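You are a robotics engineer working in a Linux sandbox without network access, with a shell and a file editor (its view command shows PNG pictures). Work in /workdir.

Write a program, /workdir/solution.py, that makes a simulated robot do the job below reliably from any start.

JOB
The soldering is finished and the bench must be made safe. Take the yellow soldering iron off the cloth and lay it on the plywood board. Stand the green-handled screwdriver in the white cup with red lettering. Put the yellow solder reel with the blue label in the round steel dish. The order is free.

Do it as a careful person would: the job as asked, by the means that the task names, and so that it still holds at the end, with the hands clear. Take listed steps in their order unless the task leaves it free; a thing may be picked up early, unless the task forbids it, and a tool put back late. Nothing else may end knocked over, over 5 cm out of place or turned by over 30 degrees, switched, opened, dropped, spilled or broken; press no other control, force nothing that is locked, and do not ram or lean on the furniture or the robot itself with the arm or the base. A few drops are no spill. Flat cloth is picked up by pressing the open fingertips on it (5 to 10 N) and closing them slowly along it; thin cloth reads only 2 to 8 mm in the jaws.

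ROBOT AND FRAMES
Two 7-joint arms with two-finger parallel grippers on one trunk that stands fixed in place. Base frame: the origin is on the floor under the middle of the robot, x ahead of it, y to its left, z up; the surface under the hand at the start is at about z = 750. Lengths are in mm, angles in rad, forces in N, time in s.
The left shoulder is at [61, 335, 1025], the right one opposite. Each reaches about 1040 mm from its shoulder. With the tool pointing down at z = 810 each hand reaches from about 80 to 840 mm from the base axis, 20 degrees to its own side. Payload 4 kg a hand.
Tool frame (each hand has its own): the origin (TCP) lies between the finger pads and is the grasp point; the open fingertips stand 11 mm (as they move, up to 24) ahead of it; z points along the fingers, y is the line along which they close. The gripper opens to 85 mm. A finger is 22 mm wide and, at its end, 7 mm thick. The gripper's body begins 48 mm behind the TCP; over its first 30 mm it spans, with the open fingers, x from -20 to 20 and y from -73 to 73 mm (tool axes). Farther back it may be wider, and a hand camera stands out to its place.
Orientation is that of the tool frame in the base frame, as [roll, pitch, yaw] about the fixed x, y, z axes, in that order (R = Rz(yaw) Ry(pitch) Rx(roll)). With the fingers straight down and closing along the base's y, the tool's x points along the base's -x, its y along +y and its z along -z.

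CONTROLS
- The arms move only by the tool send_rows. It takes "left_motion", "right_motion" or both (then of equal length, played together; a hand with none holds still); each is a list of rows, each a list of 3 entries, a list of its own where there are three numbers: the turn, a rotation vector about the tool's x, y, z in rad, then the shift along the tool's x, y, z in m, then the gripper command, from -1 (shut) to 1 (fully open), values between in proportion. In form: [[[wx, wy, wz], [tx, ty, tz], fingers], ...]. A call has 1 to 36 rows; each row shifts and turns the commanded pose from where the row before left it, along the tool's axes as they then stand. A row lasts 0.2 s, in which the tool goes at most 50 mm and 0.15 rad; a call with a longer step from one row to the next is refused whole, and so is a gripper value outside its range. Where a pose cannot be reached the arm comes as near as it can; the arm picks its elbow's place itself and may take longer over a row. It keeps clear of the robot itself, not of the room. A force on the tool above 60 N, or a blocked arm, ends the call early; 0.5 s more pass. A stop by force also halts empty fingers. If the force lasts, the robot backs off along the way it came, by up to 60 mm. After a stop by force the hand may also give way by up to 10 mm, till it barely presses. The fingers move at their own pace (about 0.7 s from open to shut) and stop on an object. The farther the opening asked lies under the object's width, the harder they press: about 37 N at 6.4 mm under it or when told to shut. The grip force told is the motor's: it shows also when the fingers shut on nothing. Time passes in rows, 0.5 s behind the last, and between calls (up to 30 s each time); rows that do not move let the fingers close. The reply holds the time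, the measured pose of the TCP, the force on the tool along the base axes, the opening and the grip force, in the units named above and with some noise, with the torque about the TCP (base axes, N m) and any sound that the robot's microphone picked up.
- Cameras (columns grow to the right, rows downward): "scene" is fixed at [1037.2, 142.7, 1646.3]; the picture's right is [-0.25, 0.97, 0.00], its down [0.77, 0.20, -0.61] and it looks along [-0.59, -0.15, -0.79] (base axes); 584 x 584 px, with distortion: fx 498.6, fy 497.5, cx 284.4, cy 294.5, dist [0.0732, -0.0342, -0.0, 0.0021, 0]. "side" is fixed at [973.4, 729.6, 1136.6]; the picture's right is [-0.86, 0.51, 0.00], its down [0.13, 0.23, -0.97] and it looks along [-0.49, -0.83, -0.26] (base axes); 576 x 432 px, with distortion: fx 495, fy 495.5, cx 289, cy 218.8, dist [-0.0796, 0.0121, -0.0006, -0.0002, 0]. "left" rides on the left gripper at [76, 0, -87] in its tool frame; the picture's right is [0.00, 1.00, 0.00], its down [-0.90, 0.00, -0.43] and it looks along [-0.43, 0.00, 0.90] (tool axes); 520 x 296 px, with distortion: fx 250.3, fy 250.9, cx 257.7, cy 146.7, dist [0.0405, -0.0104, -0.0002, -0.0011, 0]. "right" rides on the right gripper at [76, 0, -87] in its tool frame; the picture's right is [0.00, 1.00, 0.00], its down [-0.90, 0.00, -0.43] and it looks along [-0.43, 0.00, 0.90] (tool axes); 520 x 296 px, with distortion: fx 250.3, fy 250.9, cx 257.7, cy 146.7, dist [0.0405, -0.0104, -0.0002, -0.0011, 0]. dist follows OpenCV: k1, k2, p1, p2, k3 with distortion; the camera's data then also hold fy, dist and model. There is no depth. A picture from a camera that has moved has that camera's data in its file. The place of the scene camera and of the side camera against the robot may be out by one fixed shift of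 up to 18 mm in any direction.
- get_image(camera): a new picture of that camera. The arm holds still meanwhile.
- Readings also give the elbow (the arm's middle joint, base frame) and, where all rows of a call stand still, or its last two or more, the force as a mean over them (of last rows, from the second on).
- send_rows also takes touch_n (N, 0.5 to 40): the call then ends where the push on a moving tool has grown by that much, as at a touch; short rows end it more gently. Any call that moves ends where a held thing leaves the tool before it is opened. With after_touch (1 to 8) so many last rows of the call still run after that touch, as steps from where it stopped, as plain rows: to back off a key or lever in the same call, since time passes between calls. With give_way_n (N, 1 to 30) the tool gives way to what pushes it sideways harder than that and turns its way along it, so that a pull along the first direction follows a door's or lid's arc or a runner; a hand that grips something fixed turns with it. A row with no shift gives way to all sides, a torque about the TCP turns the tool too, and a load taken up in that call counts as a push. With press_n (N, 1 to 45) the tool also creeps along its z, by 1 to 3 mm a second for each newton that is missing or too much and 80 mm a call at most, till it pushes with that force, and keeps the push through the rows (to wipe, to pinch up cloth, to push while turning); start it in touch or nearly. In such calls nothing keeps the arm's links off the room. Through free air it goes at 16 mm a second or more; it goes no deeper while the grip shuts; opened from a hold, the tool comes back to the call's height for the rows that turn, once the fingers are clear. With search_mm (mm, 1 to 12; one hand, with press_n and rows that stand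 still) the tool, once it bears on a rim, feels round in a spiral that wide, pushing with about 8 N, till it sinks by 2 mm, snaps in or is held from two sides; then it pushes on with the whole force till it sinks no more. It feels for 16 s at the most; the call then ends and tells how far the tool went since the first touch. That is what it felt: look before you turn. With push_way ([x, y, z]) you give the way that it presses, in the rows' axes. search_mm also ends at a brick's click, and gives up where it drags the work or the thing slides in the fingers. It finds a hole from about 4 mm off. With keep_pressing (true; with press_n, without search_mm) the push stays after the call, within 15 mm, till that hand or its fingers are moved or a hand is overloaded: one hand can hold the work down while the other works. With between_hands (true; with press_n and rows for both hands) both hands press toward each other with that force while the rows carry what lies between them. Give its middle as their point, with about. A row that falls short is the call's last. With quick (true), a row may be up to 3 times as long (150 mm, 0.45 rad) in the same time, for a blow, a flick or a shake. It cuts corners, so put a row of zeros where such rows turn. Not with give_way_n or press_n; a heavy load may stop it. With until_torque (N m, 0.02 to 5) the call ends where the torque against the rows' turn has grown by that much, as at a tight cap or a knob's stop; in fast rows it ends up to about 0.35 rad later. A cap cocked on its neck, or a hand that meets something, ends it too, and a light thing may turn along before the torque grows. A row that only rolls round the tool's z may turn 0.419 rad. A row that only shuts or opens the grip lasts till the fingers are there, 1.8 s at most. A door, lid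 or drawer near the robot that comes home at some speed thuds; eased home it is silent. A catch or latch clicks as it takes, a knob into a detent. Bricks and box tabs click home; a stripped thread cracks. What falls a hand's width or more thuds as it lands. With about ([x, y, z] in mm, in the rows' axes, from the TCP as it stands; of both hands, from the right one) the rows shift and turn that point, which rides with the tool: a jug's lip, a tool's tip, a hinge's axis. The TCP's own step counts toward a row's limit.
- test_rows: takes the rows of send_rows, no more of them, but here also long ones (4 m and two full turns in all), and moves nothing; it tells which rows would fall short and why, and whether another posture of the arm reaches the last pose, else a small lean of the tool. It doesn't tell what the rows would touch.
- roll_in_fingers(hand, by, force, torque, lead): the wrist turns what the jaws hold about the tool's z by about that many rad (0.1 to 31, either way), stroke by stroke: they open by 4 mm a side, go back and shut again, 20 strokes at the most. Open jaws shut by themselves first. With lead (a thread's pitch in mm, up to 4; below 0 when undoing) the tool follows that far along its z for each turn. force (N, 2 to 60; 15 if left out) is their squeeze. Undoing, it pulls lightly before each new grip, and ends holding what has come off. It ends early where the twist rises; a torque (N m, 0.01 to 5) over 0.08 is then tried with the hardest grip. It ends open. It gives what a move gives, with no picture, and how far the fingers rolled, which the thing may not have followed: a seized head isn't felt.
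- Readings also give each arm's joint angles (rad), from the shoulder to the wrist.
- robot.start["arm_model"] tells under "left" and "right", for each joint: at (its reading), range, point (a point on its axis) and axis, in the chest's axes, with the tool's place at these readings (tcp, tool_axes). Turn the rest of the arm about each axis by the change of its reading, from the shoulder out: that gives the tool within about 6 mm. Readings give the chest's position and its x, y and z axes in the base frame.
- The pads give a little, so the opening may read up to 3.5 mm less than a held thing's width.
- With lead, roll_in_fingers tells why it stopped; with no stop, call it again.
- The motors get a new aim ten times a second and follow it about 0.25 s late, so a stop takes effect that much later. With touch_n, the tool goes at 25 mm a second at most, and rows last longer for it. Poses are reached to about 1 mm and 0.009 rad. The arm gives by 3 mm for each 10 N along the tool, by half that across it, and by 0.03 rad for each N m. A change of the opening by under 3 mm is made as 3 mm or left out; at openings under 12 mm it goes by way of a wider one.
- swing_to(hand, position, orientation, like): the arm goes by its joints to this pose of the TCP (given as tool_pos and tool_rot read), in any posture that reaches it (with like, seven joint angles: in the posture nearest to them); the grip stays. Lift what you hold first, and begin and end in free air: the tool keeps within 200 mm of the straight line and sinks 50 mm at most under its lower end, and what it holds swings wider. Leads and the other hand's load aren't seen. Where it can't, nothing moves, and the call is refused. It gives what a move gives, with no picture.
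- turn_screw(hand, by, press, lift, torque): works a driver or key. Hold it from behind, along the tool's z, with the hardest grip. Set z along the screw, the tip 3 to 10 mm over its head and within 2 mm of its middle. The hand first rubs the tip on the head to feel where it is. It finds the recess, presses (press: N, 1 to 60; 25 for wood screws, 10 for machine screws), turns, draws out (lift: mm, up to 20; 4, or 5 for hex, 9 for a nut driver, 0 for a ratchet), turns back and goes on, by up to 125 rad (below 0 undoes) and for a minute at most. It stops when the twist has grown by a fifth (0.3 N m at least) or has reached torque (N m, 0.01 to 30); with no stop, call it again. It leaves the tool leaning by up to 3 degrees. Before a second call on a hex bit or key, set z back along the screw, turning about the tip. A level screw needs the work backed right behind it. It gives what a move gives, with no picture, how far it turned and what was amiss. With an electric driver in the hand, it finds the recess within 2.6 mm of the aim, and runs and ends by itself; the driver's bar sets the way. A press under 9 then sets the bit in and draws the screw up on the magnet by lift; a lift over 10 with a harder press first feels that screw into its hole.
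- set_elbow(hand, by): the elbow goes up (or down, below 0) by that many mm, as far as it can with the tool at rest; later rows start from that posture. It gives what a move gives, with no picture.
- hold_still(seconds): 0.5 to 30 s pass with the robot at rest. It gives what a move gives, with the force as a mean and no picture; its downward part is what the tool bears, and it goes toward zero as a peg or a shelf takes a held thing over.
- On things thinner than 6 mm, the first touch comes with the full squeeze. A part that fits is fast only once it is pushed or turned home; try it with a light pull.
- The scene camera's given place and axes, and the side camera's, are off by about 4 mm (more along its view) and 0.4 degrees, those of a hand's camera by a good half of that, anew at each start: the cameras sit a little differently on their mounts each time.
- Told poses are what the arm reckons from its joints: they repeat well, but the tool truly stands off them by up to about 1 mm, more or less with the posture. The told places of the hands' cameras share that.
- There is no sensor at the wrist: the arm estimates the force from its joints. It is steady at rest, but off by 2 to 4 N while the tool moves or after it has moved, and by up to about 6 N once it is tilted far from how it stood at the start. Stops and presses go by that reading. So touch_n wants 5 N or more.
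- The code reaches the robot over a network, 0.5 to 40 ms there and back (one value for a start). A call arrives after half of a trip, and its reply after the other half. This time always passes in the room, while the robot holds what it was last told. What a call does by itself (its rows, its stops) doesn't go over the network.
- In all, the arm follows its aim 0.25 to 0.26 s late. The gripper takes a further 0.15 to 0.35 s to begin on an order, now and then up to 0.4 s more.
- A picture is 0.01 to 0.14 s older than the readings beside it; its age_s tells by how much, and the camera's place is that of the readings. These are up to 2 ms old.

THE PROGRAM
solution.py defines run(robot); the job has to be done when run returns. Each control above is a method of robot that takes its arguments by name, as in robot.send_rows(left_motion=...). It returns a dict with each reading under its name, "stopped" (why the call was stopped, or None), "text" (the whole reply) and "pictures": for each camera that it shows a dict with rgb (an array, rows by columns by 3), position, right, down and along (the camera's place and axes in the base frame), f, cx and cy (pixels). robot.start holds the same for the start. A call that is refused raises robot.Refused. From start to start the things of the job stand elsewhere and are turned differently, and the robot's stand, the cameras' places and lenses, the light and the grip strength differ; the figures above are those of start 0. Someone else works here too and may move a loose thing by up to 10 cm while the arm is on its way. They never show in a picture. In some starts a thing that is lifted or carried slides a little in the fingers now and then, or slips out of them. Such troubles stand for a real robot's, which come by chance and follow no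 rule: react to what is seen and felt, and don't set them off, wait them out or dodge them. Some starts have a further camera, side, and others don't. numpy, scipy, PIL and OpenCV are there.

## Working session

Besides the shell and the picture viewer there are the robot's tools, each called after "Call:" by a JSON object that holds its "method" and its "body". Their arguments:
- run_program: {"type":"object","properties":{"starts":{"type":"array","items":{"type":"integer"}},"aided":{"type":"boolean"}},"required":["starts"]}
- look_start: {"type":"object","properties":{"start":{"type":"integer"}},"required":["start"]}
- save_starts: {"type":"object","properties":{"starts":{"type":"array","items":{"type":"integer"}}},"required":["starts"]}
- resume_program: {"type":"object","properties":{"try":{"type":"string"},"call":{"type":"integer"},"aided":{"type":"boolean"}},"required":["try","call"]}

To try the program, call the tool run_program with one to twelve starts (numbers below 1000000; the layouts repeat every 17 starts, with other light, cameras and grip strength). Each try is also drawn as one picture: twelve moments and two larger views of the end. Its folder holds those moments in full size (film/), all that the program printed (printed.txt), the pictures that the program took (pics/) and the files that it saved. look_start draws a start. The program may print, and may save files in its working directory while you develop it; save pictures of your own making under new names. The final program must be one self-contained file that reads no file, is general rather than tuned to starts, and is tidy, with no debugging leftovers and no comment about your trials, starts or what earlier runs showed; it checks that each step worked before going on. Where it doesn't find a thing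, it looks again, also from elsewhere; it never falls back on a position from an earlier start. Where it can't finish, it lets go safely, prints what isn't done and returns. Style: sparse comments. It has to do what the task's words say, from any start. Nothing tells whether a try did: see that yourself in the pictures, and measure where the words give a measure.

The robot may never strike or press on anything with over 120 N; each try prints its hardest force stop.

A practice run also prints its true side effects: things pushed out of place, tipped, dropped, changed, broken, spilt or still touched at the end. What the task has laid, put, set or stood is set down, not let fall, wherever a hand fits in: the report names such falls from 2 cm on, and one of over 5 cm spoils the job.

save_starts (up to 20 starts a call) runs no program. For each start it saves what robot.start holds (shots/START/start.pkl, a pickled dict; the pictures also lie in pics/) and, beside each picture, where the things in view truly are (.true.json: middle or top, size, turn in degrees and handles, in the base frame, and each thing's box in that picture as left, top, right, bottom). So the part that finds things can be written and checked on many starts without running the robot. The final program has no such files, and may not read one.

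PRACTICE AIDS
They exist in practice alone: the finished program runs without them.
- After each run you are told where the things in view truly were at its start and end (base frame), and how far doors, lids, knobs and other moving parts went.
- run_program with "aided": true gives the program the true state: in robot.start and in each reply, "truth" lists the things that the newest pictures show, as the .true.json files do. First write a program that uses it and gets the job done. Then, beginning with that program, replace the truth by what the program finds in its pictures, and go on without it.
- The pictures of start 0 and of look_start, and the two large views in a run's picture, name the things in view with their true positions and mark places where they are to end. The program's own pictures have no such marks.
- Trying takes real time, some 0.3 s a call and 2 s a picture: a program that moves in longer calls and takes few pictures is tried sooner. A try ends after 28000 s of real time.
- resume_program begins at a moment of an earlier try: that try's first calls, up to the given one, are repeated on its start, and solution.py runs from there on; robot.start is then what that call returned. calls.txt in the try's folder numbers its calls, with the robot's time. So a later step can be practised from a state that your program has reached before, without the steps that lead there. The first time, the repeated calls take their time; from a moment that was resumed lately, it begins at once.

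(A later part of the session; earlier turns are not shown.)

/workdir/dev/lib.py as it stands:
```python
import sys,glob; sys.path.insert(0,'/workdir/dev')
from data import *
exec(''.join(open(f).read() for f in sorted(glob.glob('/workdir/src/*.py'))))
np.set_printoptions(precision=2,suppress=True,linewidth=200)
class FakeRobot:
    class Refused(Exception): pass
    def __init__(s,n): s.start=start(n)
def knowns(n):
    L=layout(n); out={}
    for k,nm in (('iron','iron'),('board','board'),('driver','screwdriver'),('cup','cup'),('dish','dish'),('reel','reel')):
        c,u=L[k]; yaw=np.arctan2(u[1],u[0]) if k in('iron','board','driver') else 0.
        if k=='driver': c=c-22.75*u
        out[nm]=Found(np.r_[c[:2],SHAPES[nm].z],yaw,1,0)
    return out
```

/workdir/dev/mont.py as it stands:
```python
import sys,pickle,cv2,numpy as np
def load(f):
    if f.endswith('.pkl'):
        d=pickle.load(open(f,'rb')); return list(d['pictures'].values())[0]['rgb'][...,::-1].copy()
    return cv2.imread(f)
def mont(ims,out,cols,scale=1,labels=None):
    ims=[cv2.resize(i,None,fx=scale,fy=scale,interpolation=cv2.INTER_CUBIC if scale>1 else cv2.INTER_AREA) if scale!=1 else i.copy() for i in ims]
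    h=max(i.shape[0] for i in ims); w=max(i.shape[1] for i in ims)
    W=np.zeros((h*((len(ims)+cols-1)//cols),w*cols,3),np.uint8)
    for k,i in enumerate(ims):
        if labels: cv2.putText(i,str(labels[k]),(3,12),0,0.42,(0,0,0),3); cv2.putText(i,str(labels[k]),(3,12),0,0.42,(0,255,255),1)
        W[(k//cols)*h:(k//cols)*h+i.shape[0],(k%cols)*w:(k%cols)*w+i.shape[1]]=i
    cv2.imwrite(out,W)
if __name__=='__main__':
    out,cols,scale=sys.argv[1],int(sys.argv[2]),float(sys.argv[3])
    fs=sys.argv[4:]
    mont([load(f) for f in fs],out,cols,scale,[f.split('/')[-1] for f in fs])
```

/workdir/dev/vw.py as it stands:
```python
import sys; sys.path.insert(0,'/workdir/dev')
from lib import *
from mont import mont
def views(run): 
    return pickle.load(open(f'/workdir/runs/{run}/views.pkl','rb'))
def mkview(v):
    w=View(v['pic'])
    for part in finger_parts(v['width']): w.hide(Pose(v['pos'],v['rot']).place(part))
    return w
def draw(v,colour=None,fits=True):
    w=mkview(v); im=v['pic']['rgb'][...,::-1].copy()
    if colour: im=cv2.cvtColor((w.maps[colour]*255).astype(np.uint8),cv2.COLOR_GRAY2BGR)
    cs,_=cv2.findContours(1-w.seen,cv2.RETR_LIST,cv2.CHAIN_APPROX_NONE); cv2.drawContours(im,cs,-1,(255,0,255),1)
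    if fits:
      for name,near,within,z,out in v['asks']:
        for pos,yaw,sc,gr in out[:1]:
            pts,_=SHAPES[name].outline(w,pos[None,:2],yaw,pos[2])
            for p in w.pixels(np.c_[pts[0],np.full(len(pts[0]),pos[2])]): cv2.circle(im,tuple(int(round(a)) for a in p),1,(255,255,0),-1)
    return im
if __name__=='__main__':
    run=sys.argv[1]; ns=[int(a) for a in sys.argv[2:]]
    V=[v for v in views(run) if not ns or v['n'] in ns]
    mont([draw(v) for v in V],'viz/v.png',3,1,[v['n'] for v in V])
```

Call:
{"method": "run_program", "body": {"starts": [1,2,4,5,6,7,8,9,10,11,12,13], "aided": true}}

```text
start 1: the program ran to its end; ended at 215 s after 108 calls; force stops 0; side effects: none; picture: runs/011_start1/film.png
truly, at the start (base frame, mm): soldering iron middle [804.0, 115.0, 762.0], turned 90.0 degrees; plywood work board middle [644.0, 30.0, 761.0], turned 90.0 degrees; green screwdriver middle [232.0, 4.0, 756.0], turned -103.0 degrees; white tool cup middle [344.0, -154.0, 803.0], turned -129.0 degrees; solder reel middle [447.0, 337.0, 763.0], turned 11.0 degrees; steel parts dish middle [392.0, 195.0, 757.0], turned 95.0 degrees; red glue box middle [625.0, 410.0, 810.0], turned 95.0 degrees; red screwdriver middle [525.0, 225.0, 756.0], turned 160.0 degrees; steel tweezers middle [514.0, -110.0, 754.0], turned 93.0 degrees; tweezers leg middle [520.0, -120.0, 754.0], turned to -0.0 degrees (shut 0.0, open 5.0); red tool kit box middle [640.0, 402.0, 771.0], turned 84.0 degrees; dark phone mid-frame middle [300.0, 450.0, 753.0], turned 90.0 degrees; black board brush middle [505.0, 65.0, 758.0], turned 87.0 degrees; white usb cable middle [674.0, 440.0, 754.0]; iron stand middle [733.0, -153.0, 792.0], turned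 90.0 degrees
truly, at the end (base frame, mm): soldering iron middle [643.0, 32.0, 778.0], turned 93.0 degrees; plywood work board middle [644.0, 30.0, 761.0], turned 90.0 degrees; green screwdriver middle [348.0, -175.0, 807.0], turned 104.0 degrees; white tool cup middle [344.0, -154.0, 803.0], turned -129.0 degrees; solder reel middle [387.0, 181.0, 768.0], turned -19.0 degrees; steel parts dish middle [392.0, 195.0, 757.0], turned 94.0 degrees; dark phone mid-frame middle [300.0, 450.0, 753.0], turned 90.0 degrees; flux tin middle [330.0, -350.0, 760.0], turned 90.0 degrees; white adaptor box middle [515.0, -600.0, 780.0], turned 86.0 degrees; red glue box middle [625.0, 410.0, 810.0], turned 95.0 degrees; pale phone mid-frame middle [540.0, -330.0, 753.0], turned 95.0 degrees
truly, parts that move: tweezers leg turns from 0 (shut) to 5 (open) degrees: -0 at the start, -0 to -0 on the way, -0 at the end; near board screw turns from 0 (shut) to 360 (open) degrees: 0 at the start, 0 to 0 on the way, 0 at the end; far board screw turns from 0 (shut) to 360 (open) degrees: 0 at the start, 0 to 0 on the way, 0 at the end
All three things are in their places.

start 2: the program ran to its end; ended at 220 s after 108 calls; force stops 0; side effects: none; picture: runs/011_start2/film.png
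truly, at the start (base frame, mm): soldering iron middle [804.0, 165.0, 762.0], turned 90.0 degrees; plywood work board middle [644.0, 80.0, 761.0], turned 90.0 degrees; green screwdriver middle [278.0, 48.0, 756.0], turned -45.0 degrees; white tool cup middle [425.0, -322.0, 803.0], turned -2.0 degrees; solder reel middle [422.0, 406.0, 763.0], turned -179.0 degrees; steel parts dish middle [405.0, 160.0, 757.0], turned -11.0 degrees; red screwdriver middle [525.0, 275.0, 756.0], turned 160.0 degrees; black board brush middle [505.0, 115.0, 758.0], turned 87.0 degrees; red glue box middle [625.0, 460.0, 810.0], turned 95.0 degrees; steel tweezers middle [514.0, -60.0, 754.0], turned 93.0 degrees; tweezers leg middle [520.0, -70.0, 754.0], turned to -0.0 degrees (shut 0.0, open 5.0); red tool kit box middle [640.0, 452.0, 771.0], turned 84.0 degrees; small green sensor board middle [722.0, 161.0, 757.0], turned 100.0 degrees; pale phone mid-frame middle [540.0, -280.0, 753.0], turned 95.0 degrees; flux tin middle [330.0, -300.0, 760.0], turned 90.0 degrees; opened white phone middle [728.0, 134.0, 753.0], turned 86.0 degrees
truly, at the end (base frame, mm): soldering iron middle [641.0, 86.0, 777.0], turned 92.0 degrees; plywood work board middle [644.0, 80.0, 761.0], turned 90.0 degrees; green screwdriver middle [418.0, -348.0, 808.0], turned 71.0 degrees; white tool cup middle [425.0, -322.0, 803.0], turned -2.0 degrees; solder reel middle [412.0, 175.0, 769.0], turned 152.0 degrees; steel parts dish middle [405.0, 161.0, 757.0], turned -12.0 degrees; dark phone mid-frame middle [300.0, 500.0, 753.0], turned 90.0 degrees; white adaptor box middle [515.0, -550.0, 780.0], turned 86.0 degrees; flux tin middle [330.0, -300.0, 760.0], turned 90.0 degrees; red glue box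 middle [625.0, 460.0, 810.0], turned 95.0 degrees
truly, parts that move: tweezers leg turns from 0 (shut) to 5 (open) degrees: -0 at the start, -0 to -0 on the way, -0 at the end; red main switch turns from -12 (shut) to 12 (open) degrees: 12 at the start, 12 to 12 on the way, 12 at the end; near board screw turns from 0 (shut) to 360 (open) degrees: 0 at the start, 0 to 0 on the way, 0 at the end; far board screw turns from 0 (shut) to 360 (open) degrees: 0 at the start, 0 to 0 on the way, 0 at the end
All three things are in their places.

start 4: the program ran to its end; ended at 220 s after 115 calls; force stops 0; side effects: none; picture: runs/011_start4/film.png
truly, at the start (base frame, mm): soldering iron middle [804.0, 115.0, 762.0], turned 90.0 degrees; plywood work board middle [644.0, 30.0, 761.0], turned 90.0 degrees; green screwdriver middle [355.0, -27.0, 756.0], turned 97.0 degrees; white tool cup middle [335.0, -177.0, 803.0], turned -102.0 degrees; solder reel middle [260.0, 195.0, 763.0], turned 7.0 degrees; steel parts dish middle [446.0, -84.0, 757.0], turned -72.0 degrees; red screwdriver middle [525.0, 225.0, 756.0], turned 160.0 degrees; black board brush middle [505.0, 65.0, 758.0], turned 87.0 degrees; red glue box middle [625.0, 410.0, 810.0], turned 95.0 degrees; dark phone mid-frame middle [300.0, 450.0, 753.0], turned 90.0 degrees; red tool kit box middle [640.0, 402.0, 771.0], turned 84.0 degrees; steel tweezers middle [514.0, -110.0, 754.0], turned 93.0 degrees
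truly, at the end (base frame, mm): soldering iron middle [641.0, 31.0, 777.0], turned 92.0 degrees; plywood work board middle [644.0, 30.0, 761.0], turned 90.0 degrees; green screwdriver middle [342.0, -201.0, 808.0], turned 108.0 degrees; white tool cup middle [335.0, -177.0, 803.0], turned -102.0 degrees; solder reel middle [443.0, -97.0, 768.0], turned -8.0 degrees; steel parts dish middle [445.0, -82.0, 757.0], turned -72.0 degrees; dark phone mid-frame middle [300.0, 450.0, 753.0], turned 90.0 degrees; flux tin middle [330.0, -350.0, 760.0], turned 90.0 degrees; white adaptor box middle [515.0, -600.0, 780.0], turned 86.0 degrees; red glue box middle [625.0, 410.0, 810.0], turned 95.0 degrees; pale phone mid-frame middle [540.0, -330.0, 753.0], turned 95.0 degrees
truly, parts that move: tweezers leg turns from 0 (shut) to 5 (open) degrees: -0 at the start, -0 to -0 on the way, -0 at the end; counter drawer slides from 0 (shut) to 250 (open) mm: 0 at the start, 0 to 0 on the way, 0 at the end; near board screw turns from 0 (shut) to 360 (open) degrees: 0 at the start, 0 to 0 on the way, 0 at the end; far board screw turns from 0 (shut) to 360 (open) degrees: 0 at the start, 0 to 0 on the way, 0 at the end
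All three things are in their places.

start 5: the program ran to its end; ended at 157 s after 84 calls; force stops 0; side effects: none; picture: runs/011_start5/film.png
truly, at the start (base frame, mm): soldering iron middle [804.0, 165.0, 762.0], turned 90.0 degrees; plywood work board middle [644.0, 80.0, 761.0], turned 90.0 degrees; green screwdriver middle [344.0, 174.0, 756.0], turned 106.0 degrees; white tool cup middle [272.0, -30.0, 803.0], turned 117.0 degrees; solder reel middle [283.0, 293.0, 763.0], turned 34.0 degrees; steel parts dish middle [394.0, 393.0, 757.0], turned -32.0 degrees; steel tweezers middle [514.0, -60.0, 754.0], turned 93.0 degrees; tweezers leg middle [520.0, -70.0, 754.0], turned to -0.0 degrees (shut 0.0, open 5.0); black board brush middle [505.0, 115.0, 758.0], turned 87.0 degrees; red glue box middle [625.0, 460.0, 810.0], turned 95.0 degrees; red screwdriver middle [525.0, 275.0, 756.0], turned 160.0 degrees; dark phone mid-frame middle [300.0, 500.0, 753.0], turned 90.0 degrees; red tool kit box middle [640.0, 452.0, 771.0], turned 84.0 degrees; flux tin middle [330.0, -300.0, 760.0], turned 90.0 degrees
truly, at the end (base frame, mm): soldering iron middle [640.0, 86.0, 777.0], turned 92.0 degrees; plywood work board middle [644.0, 80.0, 761.0], turned 90.0 degrees; green screwdriver middle [248.0, -18.0, 809.0], turned -26.0 degrees; white tool cup middle [272.0, -30.0, 803.0], turned 117.0 degrees; solder reel middle [283.0, 293.0, 763.0], turned 34.0 degrees; steel parts dish middle [394.0, 393.0, 757.0], turned -32.0 degrees; dark phone mid-frame middle [300.0, 500.0, 753.0], turned 90.0 degrees; white adaptor box middle [515.0, -550.0, 780.0], turned 86.0 degrees; flux tin middle [330.0, -300.0, 760.0], turned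 90.0 degrees; red glue box middle [625.0, 460.0, 810.0], turned 95.0 degrees
truly, parts that move: tweezers leg turns from 0 (shut) to 5 (open) degrees: -0 at the start, -0 to -0 on the way, -0 at the end; near board screw turns from 0 (shut) to 360 (open) degrees: 0 at the start, 0 to 0 on the way, 0 at the end; far board screw turns from 0 (shut) to 360 (open) degrees: 0 at the start, 0 to 0 on the way, 0 at the end
put_reel: no arm has a clear way to it
put_reel: no arm has a clear way to it
put_reel: no arm has a clear way to it
put_reel: no arm has a clear way to it
put_reel: no arm has a clear way to it
put_reel: no arm has a clear way to it
put_reel: no arm has a clear way to it
put_reel: no arm has a clear way to it
put_reel: no arm has a clear way to it
put_reel: no arm has a clear way to it
Not done: put the solder reel in the steel dish

start 6: the program ran to its end; ended at 241 s after 131 calls; force stops 0; side effects: none; picture: runs/011_start6/film.png
truly, at the start (base frame, mm): soldering iron middle [804.0, 115.0, 762.0], turned 90.0 degrees; plywood work board middle [644.0, 30.0, 761.0], turned 90.0 degrees; green screwdriver middle [372.0, 158.0, 756.0], turned 175.0 degrees; white tool cup middle [293.0, -241.0, 803.0], turned -104.0 degrees; solder reel middle [271.0, 94.0, 763.0], turned -86.0 degrees; steel parts dish middle [390.0, 34.0, 757.0], turned 70.0 degrees; red screwdriver middle [525.0, 225.0, 756.0], turned 160.0 degrees; red glue box middle [625.0, 410.0, 810.0], turned 95.0 degrees; red tool kit box middle [640.0, 402.0, 771.0], turned 84.0 degrees; black board brush middle [505.0, 65.0, 758.0], turned 87.0 degrees; dark phone mid-frame middle [300.0, 450.0, 753.0], turned 90.0 degrees; steel tweezers middle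 [514.0, -110.0, 754.0], turned 93.0 degrees; tweezers leg middle [520.0, -120.0, 754.0], turned to -0.0 degrees (shut 0.0, open 5.0); white usb cable middle [674.0, 440.0, 754.0]; white charger middle [754.0, 388.0, 762.0], turned 180.0 degrees; small green sensor board middle [722.0, 111.0, 757.0], turned 100.0 degrees
truly, at the end (base frame, mm): soldering iron middle [642.0, 20.0, 778.0], turned 92.0 degrees; plywood work board middle [644.0, 30.0, 761.0], turned 90.0 degrees; green screwdriver middle [286.0, -267.0, 808.0], turned 73.0 degrees; white tool cup middle [293.0, -241.0, 803.0], turned -104.0 degrees; solder reel middle [378.0, 34.0, 768.0], turned -94.0 degrees; steel parts dish middle [394.0, 33.0, 757.0], turned 70.0 degrees; dark phone mid-frame middle [300.0, 450.0, 753.0], turned 90.0 degrees; flux tin middle [330.0, -350.0, 760.0], turned 90.0 degrees; white adaptor box middle [515.0, -600.0, 780.0], turned 86.0 degrees; red glue box middle [625.0, 410.0, 810.0], turned 95.0 degrees; pale phone mid-frame middle [540.0, -330.0, 753.0], turned 95.0 degrees
truly, parts that move: tweezers leg turns from 0 (shut) to 5 (open) degrees: -0 at the start, -0 to -0 on the way, -0 at the end; red main switch turns from -12 (shut) to 12 (open) degrees: 12 at the start, 12 to 12 on the way, 12 at the end; right socket switch turns from -12 (shut) to 12 (open) degrees: -12 at the start, -12 to -12 on the way, -12 at the end; left socket switch turns from -12 (shut) to 12 (open) degrees: -12 at the start, -12 to -12 on the way, -12 at the end; near board screw turns from 0 (shut) to 360 (open) degrees: 0 at the start, 0 to 0 on the way, 0 at the end; far board screw turns from 0 (shut) to 360 (open) degrees: 0 at the start, 0 to 0 on the way, 0 at the end
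put_reel: stopped in row 5 (right hand): the held thing left the tool; the commanded pose is now the measured one
All three things are in their places.

start 7: the program ran to its end; ended at 401 s after 210 calls; force stops 0; side effects: none; picture: runs/011_start7/film.png
truly, at the start (base frame, mm): soldering iron middle [804.0, 115.0, 762.0], turned 90.0 degrees; plywood work board middle [644.0, 30.0, 761.0], turned 90.0 degrees; green screwdriver middle [283.0, -217.0, 756.0], turned -150.0 degrees; white tool cup middle [391.0, -113.0, 803.0], turned 90.0 degrees; solder reel middle [372.0, 243.0, 763.0], turned -126.0 degrees; steel parts dish middle [355.0, 141.0, 757.0], turned -172.0 degrees; steel tweezers middle [514.0, -110.0, 754.0], turned 93.0 degrees; tweezers leg middle [520.0, -120.0, 754.0], turned to -0.0 degrees (shut 0.0, open 5.0); black board brush middle [505.0, 65.0, 758.0], turned 87.0 degrees; pale phone mid-frame middle [540.0, -330.0, 753.0], turned 95.0 degrees; iron stand middle [733.0, -153.0, 792.0], turned 90.0 degrees; flux tin middle [330.0, -350.0, 760.0], turned 90.0 degrees
truly, at the end (base frame, mm): soldering iron middle [585.0, 38.0, 771.0], turned 81.0 degrees; plywood work board middle [577.0, 38.0, 754.0], turned 76.0 degrees; green screwdriver middle [372.0, -133.0, 809.0], turned 40.0 degrees; white tool cup middle [391.0, -113.0, 803.0], turned 90.0 degrees; solder reel middle [343.0, 150.0, 768.0], turned -126.0 degrees; steel parts dish middle [355.0, 142.0, 757.0], turned -172.0 degrees; dark phone mid-frame middle [300.0, 450.0, 753.0], turned 90.0 degrees; flux tin middle [330.0, -350.0, 760.0], turned 90.0 degrees; white adaptor box middle [515.0, -600.0, 780.0], turned 86.0 degrees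; red glue box middle [625.0, 410.0, 810.0], turned 95.0 degrees; pale phone mid-frame middle [540.0, -330.0, 753.0], turned 95.0 degrees
truly, parts that move: tweezers leg turns from 0 (shut) to 5 (open) degrees: -0 at the start, -0 to -0 on the way, -0 at the end; near board screw turns from 0 (shut) to 360 (open) degrees: 0 at the start, 0 to 0 on the way, 0 at the end; far board screw turns from 0 (shut) to 360 (open) degrees: 0 at the start, 0 to 0 on the way, 0 at the end
lay_iron: nothing took the load
lay_iron: the iron has moved
lay_iron: the iron has moved
lay_iron: the iron has moved
All three things are in their places.

start 8: the program ran to its end; ended at 562 s after 315 calls; force stops 0; side effects: none; picture: runs/011_start8/film.png
truly, at the start (base frame, mm): soldering iron middle [804.0, 115.0, 762.0], turned 90.0 degrees; plywood work board middle [644.0, 30.0, 761.0], turned 90.0 degrees; green screwdriver middle [272.0, 56.0, 756.0], turned 145.0 degrees; white tool cup middle [329.0, -115.0, 803.0], turned -41.0 degrees; solder reel middle [406.0, 405.0, 763.0], turned 176.0 degrees; steel parts dish middle [373.0, 13.0, 757.0], turned -81.0 degrees; red screwdriver middle [525.0, 225.0, 756.0], turned 160.0 degrees; steel tweezers middle [514.0, -110.0, 754.0], turned 93.0 degrees; tweezers leg middle [520.0, -120.0, 754.0], turned to -0.0 degrees (shut 0.0, open 5.0); dark phone mid-frame middle [300.0, 450.0, 753.0], turned 90.0 degrees; red glue box middle [625.0, 410.0, 810.0], turned 95.0 degrees; black board brush middle [505.0, 65.0, 758.0], turned 87.0 degrees
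truly, at the end (base frame, mm): soldering iron middle [641.0, 37.0, 777.0], turned 92.0 degrees; plywood work board middle [644.0, 30.0, 761.0], turned 90.0 degrees; green screwdriver middle [328.0, 185.0, 756.0], turned 111.0 degrees; white tool cup middle [329.0, -115.0, 803.0], turned -41.0 degrees; solder reel middle [381.0, 27.0, 768.0], turned 142.0 degrees; steel parts dish middle [372.0, 15.0, 757.0], turned -81.0 degrees; dark phone mid-frame middle [300.0, 450.0, 753.0], turned 90.0 degrees; flux tin middle [330.0, -350.0, 760.0], turned 90.0 degrees; white adaptor box middle [515.0, -600.0, 780.0], turned 86.0 degrees; red glue box middle [625.0, 410.0, 810.0], turned 95.0 degrees; pale phone mid-frame middle [540.0, -330.0, 753.0], turned 95.0 degrees
truly, parts that move: tweezers leg turns from 0 (shut) to 5 (open) degrees: -0 at the start, -0 to -0 on the way, -0 at the end; far board screw turns from 0 (shut) to 360 (open) degrees: 0 at the start, 0 to 0 on the way, 0 at the end
put_reel: the reel has moved
put_reel: no arm has a clear way to it
put_reel: no arm has a clear way to it
put_reel: no arm has a clear way to it
put_reel: no arm has a clear way to it
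put_reel: no arm has a clear way to it
put_reel: no arm has a clear way to it
put_reel: no arm has a clear way to it
put_reel: no arm has a clear way to it
stand_screwdriver: no arm has a clear way to it
stand_screwdriver: no arm has a clear way to it
stand_screwdriver: no arm has a clear way to it
stand_screwdriver: no arm has a clear way to it
stand_screwdriver: no arm has a clear way to it
stand_screwdriver: no arm has a clear way to it
stand_screwdriver: no arm has a clear way to it
stand_screwdriver: no arm has a clear way to it
stand_screwdriver: no arm has a clear way to it
stand_screwdriver: no arm has a clear way to it
Not done: put the solder reel in the steel dish; stand the screwdriver in the cup

start 9: the program ran to its end; ended at 180 s after 97 calls; force stops 0; side effects: none; picture: runs/011_start9/film.png
truly, at the start (base frame, mm): soldering iron middle [804.0, 165.0, 762.0], turned 90.0 degrees; plywood work board middle [644.0, 80.0, 761.0], turned 90.0 degrees; green screwdriver middle [442.0, -166.0, 756.0], turned -117.0 degrees; white tool cup middle [276.0, -88.0, 803.0], turned 52.0 degrees; solder reel middle [396.0, 338.0, 763.0], turned 176.0 degrees; steel parts dish middle [333.0, 184.0, 757.0], turned -86.0 degrees; red screwdriver middle [525.0, 275.0, 756.0], turned 160.0 degrees; steel tweezers middle [514.0, -60.0, 754.0], turned 93.0 degrees; tweezers leg middle [520.0, -70.0, 754.0], turned to -0.0 degrees (shut 0.0, open 5.0); red glue box middle [625.0, 460.0, 810.0], turned 95.0 degrees; black board brush middle [505.0, 115.0, 758.0], turned 87.0 degrees; red tool kit box middle [640.0, 452.0, 771.0], turned 84.0 degrees; pale phone mid-frame middle [540.0, -280.0, 753.0], turned 95.0 degrees; flux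 tin middle [330.0, -300.0, 760.0], turned 90.0 degrees; dark phone mid-frame middle [300.0, 500.0, 753.0], turned 90.0 degrees; iron stand middle [733.0, -103.0, 792.0], turned 90.0 degrees
truly, at the end (base frame, mm): soldering iron middle [642.0, 87.0, 778.0], turned 92.0 degrees; plywood work board middle [644.0, 80.0, 761.0], turned 90.0 degrees; green screwdriver middle [254.0, -98.0, 808.0], turned 29.0 degrees; white tool cup middle [276.0, -88.0, 803.0], turned 52.0 degrees; solder reel middle [328.0, 199.0, 768.0], turned -168.0 degrees; steel parts dish middle [331.0, 184.0, 757.0], turned -86.0 degrees; dark phone mid-frame middle [300.0, 500.0, 753.0], turned 90.0 degrees; white adaptor box middle [515.0, -550.0, 780.0], turned 86.0 degrees; flux tin middle [330.0, -300.0, 760.0], turned 90.0 degrees; red glue box middle [625.0, 460.0, 810.0], turned 95.0 degrees
truly, parts that move: tweezers leg turns from 0 (shut) to 5 (open) degrees: -0 at the start, -0 to -0 on the way, -0 at the end; near board screw turns from 0 (shut) to 360 (open) degrees: 0 at the start, 0 to 0 on the way, 0 at the end; far board screw turns from 0 (shut) to 360 (open) degrees: 0 at the start, 0 to 0 on the way, 0 at the end; counter drawer slides from 0 (shut) to 250 (open) mm: 0 at the start, 0 to 0 on the way, 0 at the end
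stand_screwdriver: the screwdriver has moved
All three things are in their places.

start 10: the program ran to its end; ended at 174 s after 94 calls; force stops 0; side effects: none; picture: runs/011_start10/film.png
truly, at the start (base frame, mm): soldering iron middle [854.0, 115.0, 762.0], turned 90.0 degrees; plywood work board middle [694.0, 30.0, 761.0], turned 90.0 degrees; green screwdriver middle [334.0, 21.0, 756.0], turned 117.0 degrees; white tool cup middle [427.0, -227.0, 803.0], turned -30.0 degrees; solder reel middle [343.0, 141.0, 763.0], turned -117.0 degrees; steel parts dish middle [398.0, -90.0, 757.0], turned 105.0 degrees; steel tweezers middle [564.0, -110.0, 754.0], turned 93.0 degrees; tweezers leg middle [570.0, -120.0, 754.0], turned to -0.0 degrees (shut 0.0, open 5.0); flux tin middle [380.0, -350.0, 760.0], turned 90.0 degrees; black board brush middle [555.0, 65.0, 758.0], turned 87.0 degrees; red screwdriver middle [575.0, 225.0, 756.0], turned 160.0 degrees; pale phone mid-frame middle [590.0, -330.0, 753.0], turned 95.0 degrees
truly, at the end (base frame, mm): soldering iron middle [692.0, 31.0, 778.0], turned 89.0 degrees; plywood work board middle [694.0, 30.0, 761.0], turned 90.0 degrees; green screwdriver middle [411.0, -203.0, 809.0], turned -50.0 degrees; white tool cup middle [427.0, -227.0, 803.0], turned -30.0 degrees; solder reel middle [386.0, -84.0, 768.0], turned -117.0 degrees; steel parts dish middle [399.0, -91.0, 757.0], turned 105.0 degrees; dark phone mid-frame middle [350.0, 450.0, 753.0], turned 90.0 degrees; flux tin middle [380.0, -350.0, 760.0], turned 90.0 degrees; white adaptor box middle [565.0, -600.0, 780.0], turned 86.0 degrees
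truly, parts that move: tweezers leg turns from 0 (shut) to 5 (open) degrees: -0 at the start, -0 to -0 on the way, -0 at the end; near board screw turns from 0 (shut) to 360 (open) degrees: 0 at the start, 0 to 0 on the way, 0 at the end; far board screw turns from 0 (shut) to 360 (open) degrees: 0 at the start, 0 to 0 on the way, 0 at the end; red main switch turns from -12 (shut) to 12 (open) degrees: 12 at the start, 12 to 12 on the way, 12 at the end
All three things are in their places.

start 11: the program ran to its end; ended at 218 s after 115 calls; force stops 0; side effects: none; picture: runs/011_start11/film.png
truly, at the start (base frame, mm): soldering iron middle [804.0, 115.0, 762.0], turned 90.0 degrees; plywood work board middle [644.0, 30.0, 761.0], turned 90.0 degrees; green screwdriver middle [373.0, 50.0, 756.0], turned -88.0 degrees; white tool cup middle [336.0, -185.0, 803.0], turned -101.0 degrees; solder reel middle [253.0, 119.0, 763.0], turned 20.0 degrees; steel parts dish middle [280.0, -65.0, 757.0], turned 48.0 degrees; steel tweezers middle [514.0, -110.0, 754.0], turned 93.0 degrees; tweezers leg middle [520.0, -120.0, 754.0], turned to -0.0 degrees (shut 0.0, open 5.0); red screwdriver middle [525.0, 225.0, 756.0], turned 160.0 degrees; red glue box middle [625.0, 410.0, 810.0], turned 95.0 degrees; flux tin middle [330.0, -350.0, 760.0], turned 90.0 degrees; pale phone mid-frame middle [540.0, -330.0, 753.0], turned 95.0 degrees; black board brush middle [505.0, 65.0, 758.0], turned 87.0 degrees; red tool kit box middle [640.0, 402.0, 771.0], turned 84.0 degrees; iron stand middle [733.0, -153.0, 792.0], turned 90.0 degrees; dark phone mid-frame middle [300.0, 450.0, 753.0], turned 90.0 degrees
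truly, at the end (base frame, mm): soldering iron middle [640.0, 33.0, 777.0], turned 90.0 degrees; plywood work board middle [644.0, 30.0, 761.0], turned 91.0 degrees; green screwdriver middle [319.0, -171.0, 808.0], turned -39.0 degrees; white tool cup middle [336.0, -185.0, 803.0], turned -101.0 degrees; solder reel middle [288.0, -76.0, 768.0], turned 36.0 degrees; steel parts dish middle [280.0, -64.0, 757.0], turned 48.0 degrees; dark phone mid-frame middle [300.0, 450.0, 753.0], turned 90.0 degrees; flux tin middle [330.0, -350.0, 760.0], turned 90.0 degrees; white adaptor box middle [515.0, -600.0, 780.0], turned 86.0 degrees; red glue box middle [625.0, 410.0, 810.0], turned 95.0 degrees; pale phone mid-frame middle [540.0, -330.0, 753.0], turned 95.0 degrees
truly, parts that move: tweezers leg turns from 0 (shut) to 5 (open) degrees: -0 at the start, -0 to -0 on the way, -0 at the end; near board screw turns from 0 (shut) to 360 (open) degrees: 0 at the start, 0 to 0 on the way, 0 at the end; far board screw turns from 0 (shut) to 360 (open) degrees: 0 at the start, 0 to 0 on the way, 0 at the end
put_reel: the reel has moved
All three things are in their places.

start 12: the program ran to its end; ended at 524 s after 313 calls; force stops 0; side effects: none; picture: runs/011_start12/film.png
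truly, at the start (base frame, mm): soldering iron middle [804.0, 165.0, 762.0], turned 90.0 degrees; plywood work board middle [644.0, 80.0, 761.0], turned 90.0 degrees; green screwdriver middle [456.0, -134.0, 756.0], turned 70.0 degrees; white tool cup middle [310.0, -101.0, 803.0], turned -117.0 degrees; solder reel middle [249.0, 176.0, 763.0], turned 138.0 degrees; steel parts dish middle [429.0, 361.0, 757.0], turned 131.0 degrees; steel tweezers middle [514.0, -60.0, 754.0], turned 93.0 degrees; tweezers leg middle [520.0, -70.0, 754.0], turned to -0.0 degrees (shut 0.0, open 5.0); pale phone mid-frame middle [540.0, -280.0, 753.0], turned 95.0 degrees; flux tin middle [330.0, -300.0, 760.0], turned 90.0 degrees; red screwdriver middle [525.0, 275.0, 756.0], turned 160.0 degrees; iron stand middle [733.0, -103.0, 792.0], turned 90.0 degrees; black board brush middle [505.0, 115.0, 758.0], turned 87.0 degrees; brass wool middle [739.0, -103.0, 764.0], turned 90.0 degrees; dark phone mid-frame middle [300.0, 500.0, 753.0], turned 90.0 degrees; red glue box middle [625.0, 460.0, 810.0], turned 95.0 degrees
truly, at the end (base frame, mm): soldering iron middle [804.0, 165.0, 762.0], turned 90.0 degrees; plywood work board middle [644.0, 80.0, 761.0], turned 90.0 degrees; green screwdriver middle [456.0, -134.0, 756.0], turned 70.0 degrees; white tool cup middle [310.0, -101.0, 803.0], turned -117.0 degrees; solder reel middle [249.0, 176.0, 763.0], turned 138.0 degrees; steel parts dish middle [429.0, 361.0, 757.0], turned 131.0 degrees; dark phone mid-frame middle [300.0, 500.0, 753.0], turned 90.0 degrees; white adaptor box middle [515.0, -550.0, 780.0], turned 86.0 degrees; flux tin middle [330.0, -300.0, 760.0], turned 90.0 degrees; red glue box middle [625.0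, 460.0, 810.0], turned 95.0 degrees
truly, parts that move: tweezers leg turns from 0 (shut) to 5 (open) degrees: -0 at the start, -0 to -0 on the way, -0 at the end; near board screw turns from 0 (shut) to 360 (open) degrees: 0 at the start, 0 to 0 on the way, 0 at the end; far board screw turns from 0 (shut) to 360 (open) degrees: 0 at the start, 0 to 0 on the way, 0 at the end; speaker power key slides from 0 (shut) to 1 (open) mm: -0 at the start, -0 to -0 on the way, -0 at the end
lay_iron: the iron has moved
lay_iron: the iron has moved
lay_iron: the iron has moved
lay_iron: the iron has moved
lay_iron: the iron has moved
lay_iron: the iron has moved
lay_iron: the iron has moved
lay_iron: the iron has moved
lay_iron: the iron has moved
lay_iron: the iron has moved
put_reel: no arm has a clear way to it
put_reel: no arm has a clear way to it
put_reel: no arm has a clear way to it
put_reel: no arm has a clear way to it
put_reel: no arm has a clear way to it
put_reel: no arm has a clear way to it
put_reel: no arm has a clear way to it
put_reel: no arm has a clear way to it
put_reel: no arm has a clear way to it
put_reel: no arm has a clear way to it
stand_screwdriver: the screwdriver has moved
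stand_screwdriver: the screwdriver has moved
stand_screwdriver: the screwdriver has moved
stand_screwdriver: the screwdriver has moved
stand_screwdriver: the screwdriver has moved
stand_screwdriver: the screwdriver has moved
stand_screwdriver: the screwdriver has moved
stand_screwdriver: the screwdriver has moved
stand_screwdriver: the screwdriver has moved
stand_screwdriver: the screwdriver has moved
Not done: lay the soldering iron on the plywood board; put the solder reel in the steel dish; stand the screwdriver in the cup

start 13: the program ran to its end; ended at 277 s after 147 calls; force stops 0; side effects: none; picture: runs/011_start13/film.png
truly, at the start (base frame, mm): soldering iron middle [804.0, 165.0, 762.0], turned 90.0 degrees; plywood work board middle [644.0, 80.0, 761.0], turned 90.0 degrees; green screwdriver middle [255.0, 131.0, 756.0], turned 124.0 degrees; white tool cup middle [259.0, -21.0, 803.0], turned -117.0 degrees; solder reel middle [448.0, 517.0, 763.0], turned 168.0 degrees; steel parts dish middle [291.0, 307.0, 757.0], turned -24.0 degrees; steel tweezers middle [514.0, -60.0, 754.0], turned 93.0 degrees; tweezers leg middle [520.0, -70.0, 754.0], turned to -0.0 degrees (shut 0.0, open 5.0); black board brush middle [505.0, 115.0, 758.0], turned 87.0 degrees; dark phone mid-frame middle [300.0, 500.0, 753.0], turned 90.0 degrees; red glue box middle [625.0, 460.0, 810.0], turned 95.0 degrees; red tool kit box middle [640.0, 452.0, 771.0], turned 84.0 degrees; red screwdriver middle [525.0, 275.0, 756.0], turned 160.0 degrees; flux tin middle [330.0, -300.0, 760.0], turned 90.0 degrees; white usb cable middle [674.0, 490.0, 754.0]
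truly, at the end (base frame, mm): soldering iron middle [642.0, 91.0, 778.0], turned 91.0 degrees; plywood work board middle [644.0, 80.0, 761.0], turned 90.0 degrees; green screwdriver middle [309.0, -58.0, 809.0], turned -49.0 degrees; white tool cup middle [327.0, -78.0, 803.0], turned -118.0 degrees; solder reel middle [448.0, 517.0, 763.0], turned 168.0 degrees; steel parts dish middle [291.0, 307.0, 757.0], turned -24.0 degrees; dark phone mid-frame middle [300.0, 500.0, 753.0], turned 90.0 degrees; white adaptor box middle [515.0, -550.0, 780.0], turned 86.0 degrees; flux tin middle [330.0, -300.0, 760.0], turned 90.0 degrees; red glue box middle [625.0, 460.0, 810.0], turned 95.0 degrees
truly, parts that move: tweezers leg turns from 0 (shut) to 5 (open) degrees: -0 at the start, -0 to -0 on the way, -0 at the end; red main switch turns from -12 (shut) to 12 (open) degrees: 12 at the start, 12 to 12 on the way, 12 at the end; left socket switch turns from -12 (shut) to 12 (open) degrees: -12 at the start, -12 to -12 on the way, -12 at the end; right socket switch turns from -12 (shut) to 12 (open) degrees: -12 at the start, -12 to -12 on the way, -12 at the end; near board screw turns from 0 (shut) to 360 (open) degrees: 0 at the start, 0 to 0 on the way, 0 at the end; far board screw turns from 0 (shut) to 360 (open) degrees: 0 at the start, 0 to 0 on the way, 0 at the end; counter drawer slides from 0 (shut) to 250 (open) mm: 0 at the start, 0 to 0 on the way, 0 at the end
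lay_iron: the iron has moved
put_reel: no arm has a clear way to it
put_reel: no arm has a clear way to it
put_reel: no arm has a clear way to it
put_reel: no arm has a clear way to it
put_reel: no arm has a clear way to it
put_reel: no arm has a clear way to it
put_reel: no arm has a clear way to it
put_reel: no arm has a clear way to it
put_reel: no arm has a clear way to it
put_reel: no arm has a clear way to it
stand_screwdriver: the cup is no longer in sight
Not done: put the solder reel in the steel dish
```

```bash
cd /workdir && cat > dev/lg.sh <<'E'
#!/bin/sh
# lg.sh RUN from to
sed -n "$2,$3p" /workdir/runs/$1/log.txt | sed 's/ q [-0-9. ]*//; s/send_rows //; s/the force on the tool changed by as much.*/TOUCH/; s/ ([0-9.]*s)//; s/{.touch_n.: \([0-9]*\)}/t\1/; s/\[ */[/g; s/  */ /g' | cut -c1-${4:-170}
E
chmod +x dev/lg.sh; grep -n "==" runs/011_start12/log.txt | head -12; dev/lg.sh 011_start12 1 48; echo; n=$(grep -n "== put_reel" runs/011_start12/log.txt | head -1 | cut -d: -f1); dev/lg.sh 011_start12 $n $((n+22));  n=$(grep -n "== stand_screw" runs/011_start12/log.txt | head -1 | cut -d: -f1); dev/lg.sh 011_start12 $n $((n+28))
```

```text
1:   0.0 == survey
5:  22.1 == -> survey 
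6:  22.1 == locate cup
12:  27.2 == -> locate 
13:  27.2 == lay_iron
34:  53.4 == back_off
36:  55.8 == -> back_off 
37:  55.8 == -> lay_iron 
38:  55.8 == lay_iron
53:  78.2 == back_off
55:  80.6 == -> back_off 
56:  80.6 == -> lay_iron 
 0.0 == survey
 11.2 #1 swing_to left 0 [329.9 479.8 1110.2] F [0.3 -1.6 -2.3] w 85.3
 22.1 #2 swing_to right 0 [330.1 -480.6 1110. ] F [0.8 1.9 -0.5] w 85.3
 22.1 #3 TRUE iron[804, 165, 762]@90t1 board[644, 80, 761]@90t7 screwdriver[456, -134, 756]@70t2 cup[310, -101, 803]@-117t0 reel[249, 176, 763]@138t0 dish[429, 361, 757]@
 22.1 == -> survey 
 22.1 == locate cup
 22.1 see fixed cup [311.3 -78.8]@0 s0.55 g-0.9 [749.2 453.1]@0 s0.39 g0.5 [500.6 -495.1]@0 s0.30 g-2.1
 22.1 see 4 cup [438. 348.3]@-0 s0.39 g-0.2 [796. 298.1]@-0 s0.34 g-2.0 [676.4 264.3]@-0 s0.33 g-1.1
 22.1 see 5 cup [311.9 -107.9]@-0 s0.48 g0.6 [482.2 -538.3]@0 s0.40 g-1.0 [680.6 -412.1]@0 s0.38 g0.5
 27.2 #6 left 17 [290.7 -91.2 1024. ] F [-0.5 0.2 -1.8] w 85.3
 27.2 see 7 cup [309.6 -98.1]@0 s0.97 g0.2
 27.2 == -> locate 
 27.2 == lay_iron
 27.2 see fixed board [639.3 98.4]@90 s0.80 g-3.3 [639.3 18.3]@90 s0.54 g-3.5 [639.5 166.7]@90 s0.54 g-3.6
 27.2 see 4 board [319.3 119. ]@31 s0.30 g-1.2 [360.6 196. ]@89 s0.22 g-6.8 [255.6 88.6]@25 s0.21 g-1.0
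 27.2 see 5 board [668.7 -594.9]@89 s0.33 g-2.4 [423. -247.4]@90 s0.28 g-0.8 [675.4 -500. ]@88 s0.23 g2.1
 31.9 #8 left 12 [633.4 97.1 1021.6] F [-0.5 -0.2 -1.1] w 85.3
 31.9 see 9 board [644.3 83. ]@90 s0.95 g-1.2
 31.9 see fixed iron [813.3 129.7]@90 s0.85 g0.5 [911.9 94.7]@-13 s0.41 g-3.8 [806.2 73.8]@166 s0.27 g-1.6
 31.9 see 4 iron [824.1 133.4]@-65 s0.35 g0.4 [926.7 78. ]@-168 s0.14 g0.0 [729.4 520.7]@-116 s0.11 g0.5
 31.9 see 5 iron
 35.7 #10 left 6 [751.5 133.4 920.7] F [-0.3 0.2 -0.8] w 85.3
 35.7 see 11 iron [821.1 126.2]@90 s0.95 g0.1
 40.2 #12 left 18 [794.2 145. 886.6] F [-1.4 0.8 -0.6] w 85.3
 41.9 #13 set_elbow left 0 {'by': 29.58349112424662} [794.4 144.7 885.8] F [1.7 0.8 -2. ] w 85.3
 43.8 #14 left 1 [794.5 144.9 885.9] F [1.7 0.8 -1.9] w 42.0
 43.8 see 15 iron [823.5 128.9]@90 s0.95 g0.3
 47.3 #16 left 13 t8 [810.4 147.5 822.8] F [-1.8 -0.6 -1.3] w 42.0
 47.3 see 17 iron [823.8 131.2]@90 s0.94 g0.2
 48.7 #18 left 3 t8 [813.3 150.1 810.4] F [0.7 -0.8 -0.8] w 42.0
 53.4 #19 left 27 t6 [820.9 150.1 778.7] F [1.1 0.5 -1.1] w 42.0stopped in row 21 (left hand): TOUCH
 53.4 see 20 iron [823.7 111.1]@90 s0.86 g-0.8
 53.4 PRINT lay_iron: the iron has moved
 53.4 == back_off
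 55.8 #21 left 8 [799.2 149.9 877.1] F [1.3 -2. 0. ] w 42.0
 55.8 == -> back_off 
 55.8 == -> lay_iron 
 55.8 == lay_iron
 57.2 #22 left 1 [799. 149.6 875.9] F [-0.3 -0.9 -0.4] w 85.3
 60.9 #23 left 15 [638.3 85.1 1021.8] F [0.6 1.4 -1. ] w 85.3
 60.9 see 24 board [645.3 82.6]@90 s0.94 g-0.9
 63.1 #25 left 7 [761.3 130.2 918.1] F [1.2 -1.6 -1.7] w 85.3
 63.1 see 26 iron [821.9 128.6]@90 s0.95 g0.1
 66.9 #27 left 14 [796.1 147.2 887. ] F [-0.6 -1.9 -0.7] w 85.3
 68.5 #28 left 1 [796.2 147.1 887.2] F [-0.5 -1.9 -0.9] w 42.4
 68.5 see 29 iron [823.4 128.9]@90 s0.94 g0.4
 72.2 #30 left 14 t8 [809.7 146.8 823.6] F [-0.9 1.4 0.4] w 42.4
 72.2 see 31 iron [823.7 131.1]@91 s0.94 g0.2

 281.2 == put_reel
 281.2 see fixed dish [427.5 371.3]@0 s0.89 g-1.9 [729.8 120.6]@0 s0.47 g2.0 [524.8 -476.6]@0 s0.43 g0.1
 281.2 see 4 dish [424.8 362.9]@-0 s0.99 g0.3 [312.6 -87.5]@0 s0.72 g1.3 [749.6 513.9]@0 s0.59 g0.2
 281.2 see 5 dish [539.5 -327.2]@-0 s0.43 g0.3 [298.1 -101.1]@0 s0.43 g0.6 [542.1 -118.2]@-0 s0.41 g0.2
 284.6 #148 left 1 [797.5 149.9 879.6] F [-0.1 -1.1 -0.7] w 84.8
 288.3 #149 left 15 [425.9 388.2 931.2] F [-1. 0.8 -1.5] w 84.8
 288.3 see 150 dish [429.5 360.2]@0 s0.96 g0.0
 288.3 see fixed reel [240.5 180.7]@0 s0.55 g-2.3 [751.4 18.3]@0 s0.28 g-0.4 [857.1 -183.5]@0 s0.17 g0.4
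 288.3 see 4 reel [235.4 166.2]@0 s0.42 g-2.2
 288.3 see 5 reel [839.6 -247.2]@0 s0.11 g-0.8
 291.8 #151 left 9 [252.5 201.7 944.1] F [0. -1.1 0. ] w 84.8
 291.8 see 152 reel [240.1 164.3]@0 s0.93 g-0.7
 291.8 PRINT put_reel: no arm has a clear way to it
 291.8 == back_off
 291.8 == -> back_off 
 291.8 == -> put_reel 
 291.8 == put_reel
 293.1 #153 left 3 [252.6 184.6 943.9] F [-0.7 1.2 -1.6] w 84.8
 293.1 see 154 reel [239.9 164.2]@0 s0.88 g-0.8
 293.1 PRINT put_reel: no arm has a clear way to it
 293.1 == back_off
 293.1 == -> back_off 
 293.1 == -> put_reel 
 304.0 == stand_screwdriver
 306.7 #171 left 10 [320.8 -77.8 1022.4] F [-0.2 -1.1 -2.3] w 84.8
 306.7 see 172 cup [312.6 -101.2]@0 s0.87 g0.5
 306.7 see fixed screwdriver [444.3 -138.6]@68 s0.85 g-1.2 [704.9 170.5]@-152 s0.36 g-0.1 [631.3 -401.7]@78 s0.23 g2.1
 306.7 see 4 screwdriver [717.7 165. ]@66 s0.24 g0.0
 306.7 see 5 screwdriver [450. -156.9]@-111 s0.85 g-1.4 [704. -451.9]@-18 s0.43 g-2.6 [636.2 -430.1]@161 s0.33 g0.6
 309.5 #173 left 7 [456.4 -118.4 924.9] F [1.3 -0.8 -0.4] w 84.8
 311.1 #174 set_elbow left 0 {'by': 25.19104726425394} [456.3 -118.4 924.8] F [-1.2 -1.4 -1. ] w 84.8
 311.1 see 175 screwdriver [449.7 -156.4]@70 s1.00 g-0.7
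 313.0 #176 left 5 [449.6 -155.7 884.1] F [1.4 0.1 0.5] w 84.8
 314.3 #177 left 1 [449. -156.2 884.5] F [-0.2 -0.9 0.5] w 35.9
 314.3 see 178 screwdriver [450.5 -155.4]@70 s0.99 g-0.7
 317.6 #179 left 13 t8 [451.2 -155. 819.3] F [-1.3 0.4 -0.2] w 35.9
 317.6 see 180 screwdriver [450.5 -154.8]@70 s0.98 g-0.6
 318.8 #181 left 3 t8 [450.6 -154.7 807.5] F [0.8 -1. 0.4] w 35.9
 323.4 #182 left 21 t6 [450.7 -155.1 771.5] F [-0.8 0.5 -1. ] w 35.9stopped in row 20 (left hand): TOUCH
 323.4 see 183 screwdriver [450.8 -154.2]@-110 s0.90 g-0.6
 323.4 PRINT stand_screwdriver: the screwdriver has moved
 323.4 == back_off
 325.6 #184 left 8 [451.2 -154.6 870.5] F [-1.3 0.4 -1.3] w 35.9
 325.6 == -> back_off 
 325.6 == -> stand_screwdriver 
 325.6 == stand_screwdriver
 327.2 #185 left 1 [451.3 -155.1 871.6] F [-1.9 0.4 -0.3] w 85.3
 329.4 #186 left 8 [324.3 -79.9 1022.9] F [-2.1 0.4 -0.9] w 85.3
 329.4 see 187 cup [312.5 -101.2]@0 s0.94 g0.6
 331.5 #188 left 7 [462.6 -133.6 923.4] F [2.1 0.6 -1.4] w 85.3
 331.5 see 189 screwdriver [450. -156.5]@70 s0.99 g-0.7
 333.4 #190 left 5 [449.5 -156.7 884.6] F [-1. 0.8 1.4] w 85.3
```

```bash
cd /workdir && python3 dev/vw.py 011_start12 15 17 20 178 180 183
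```

```text
(no output)
```

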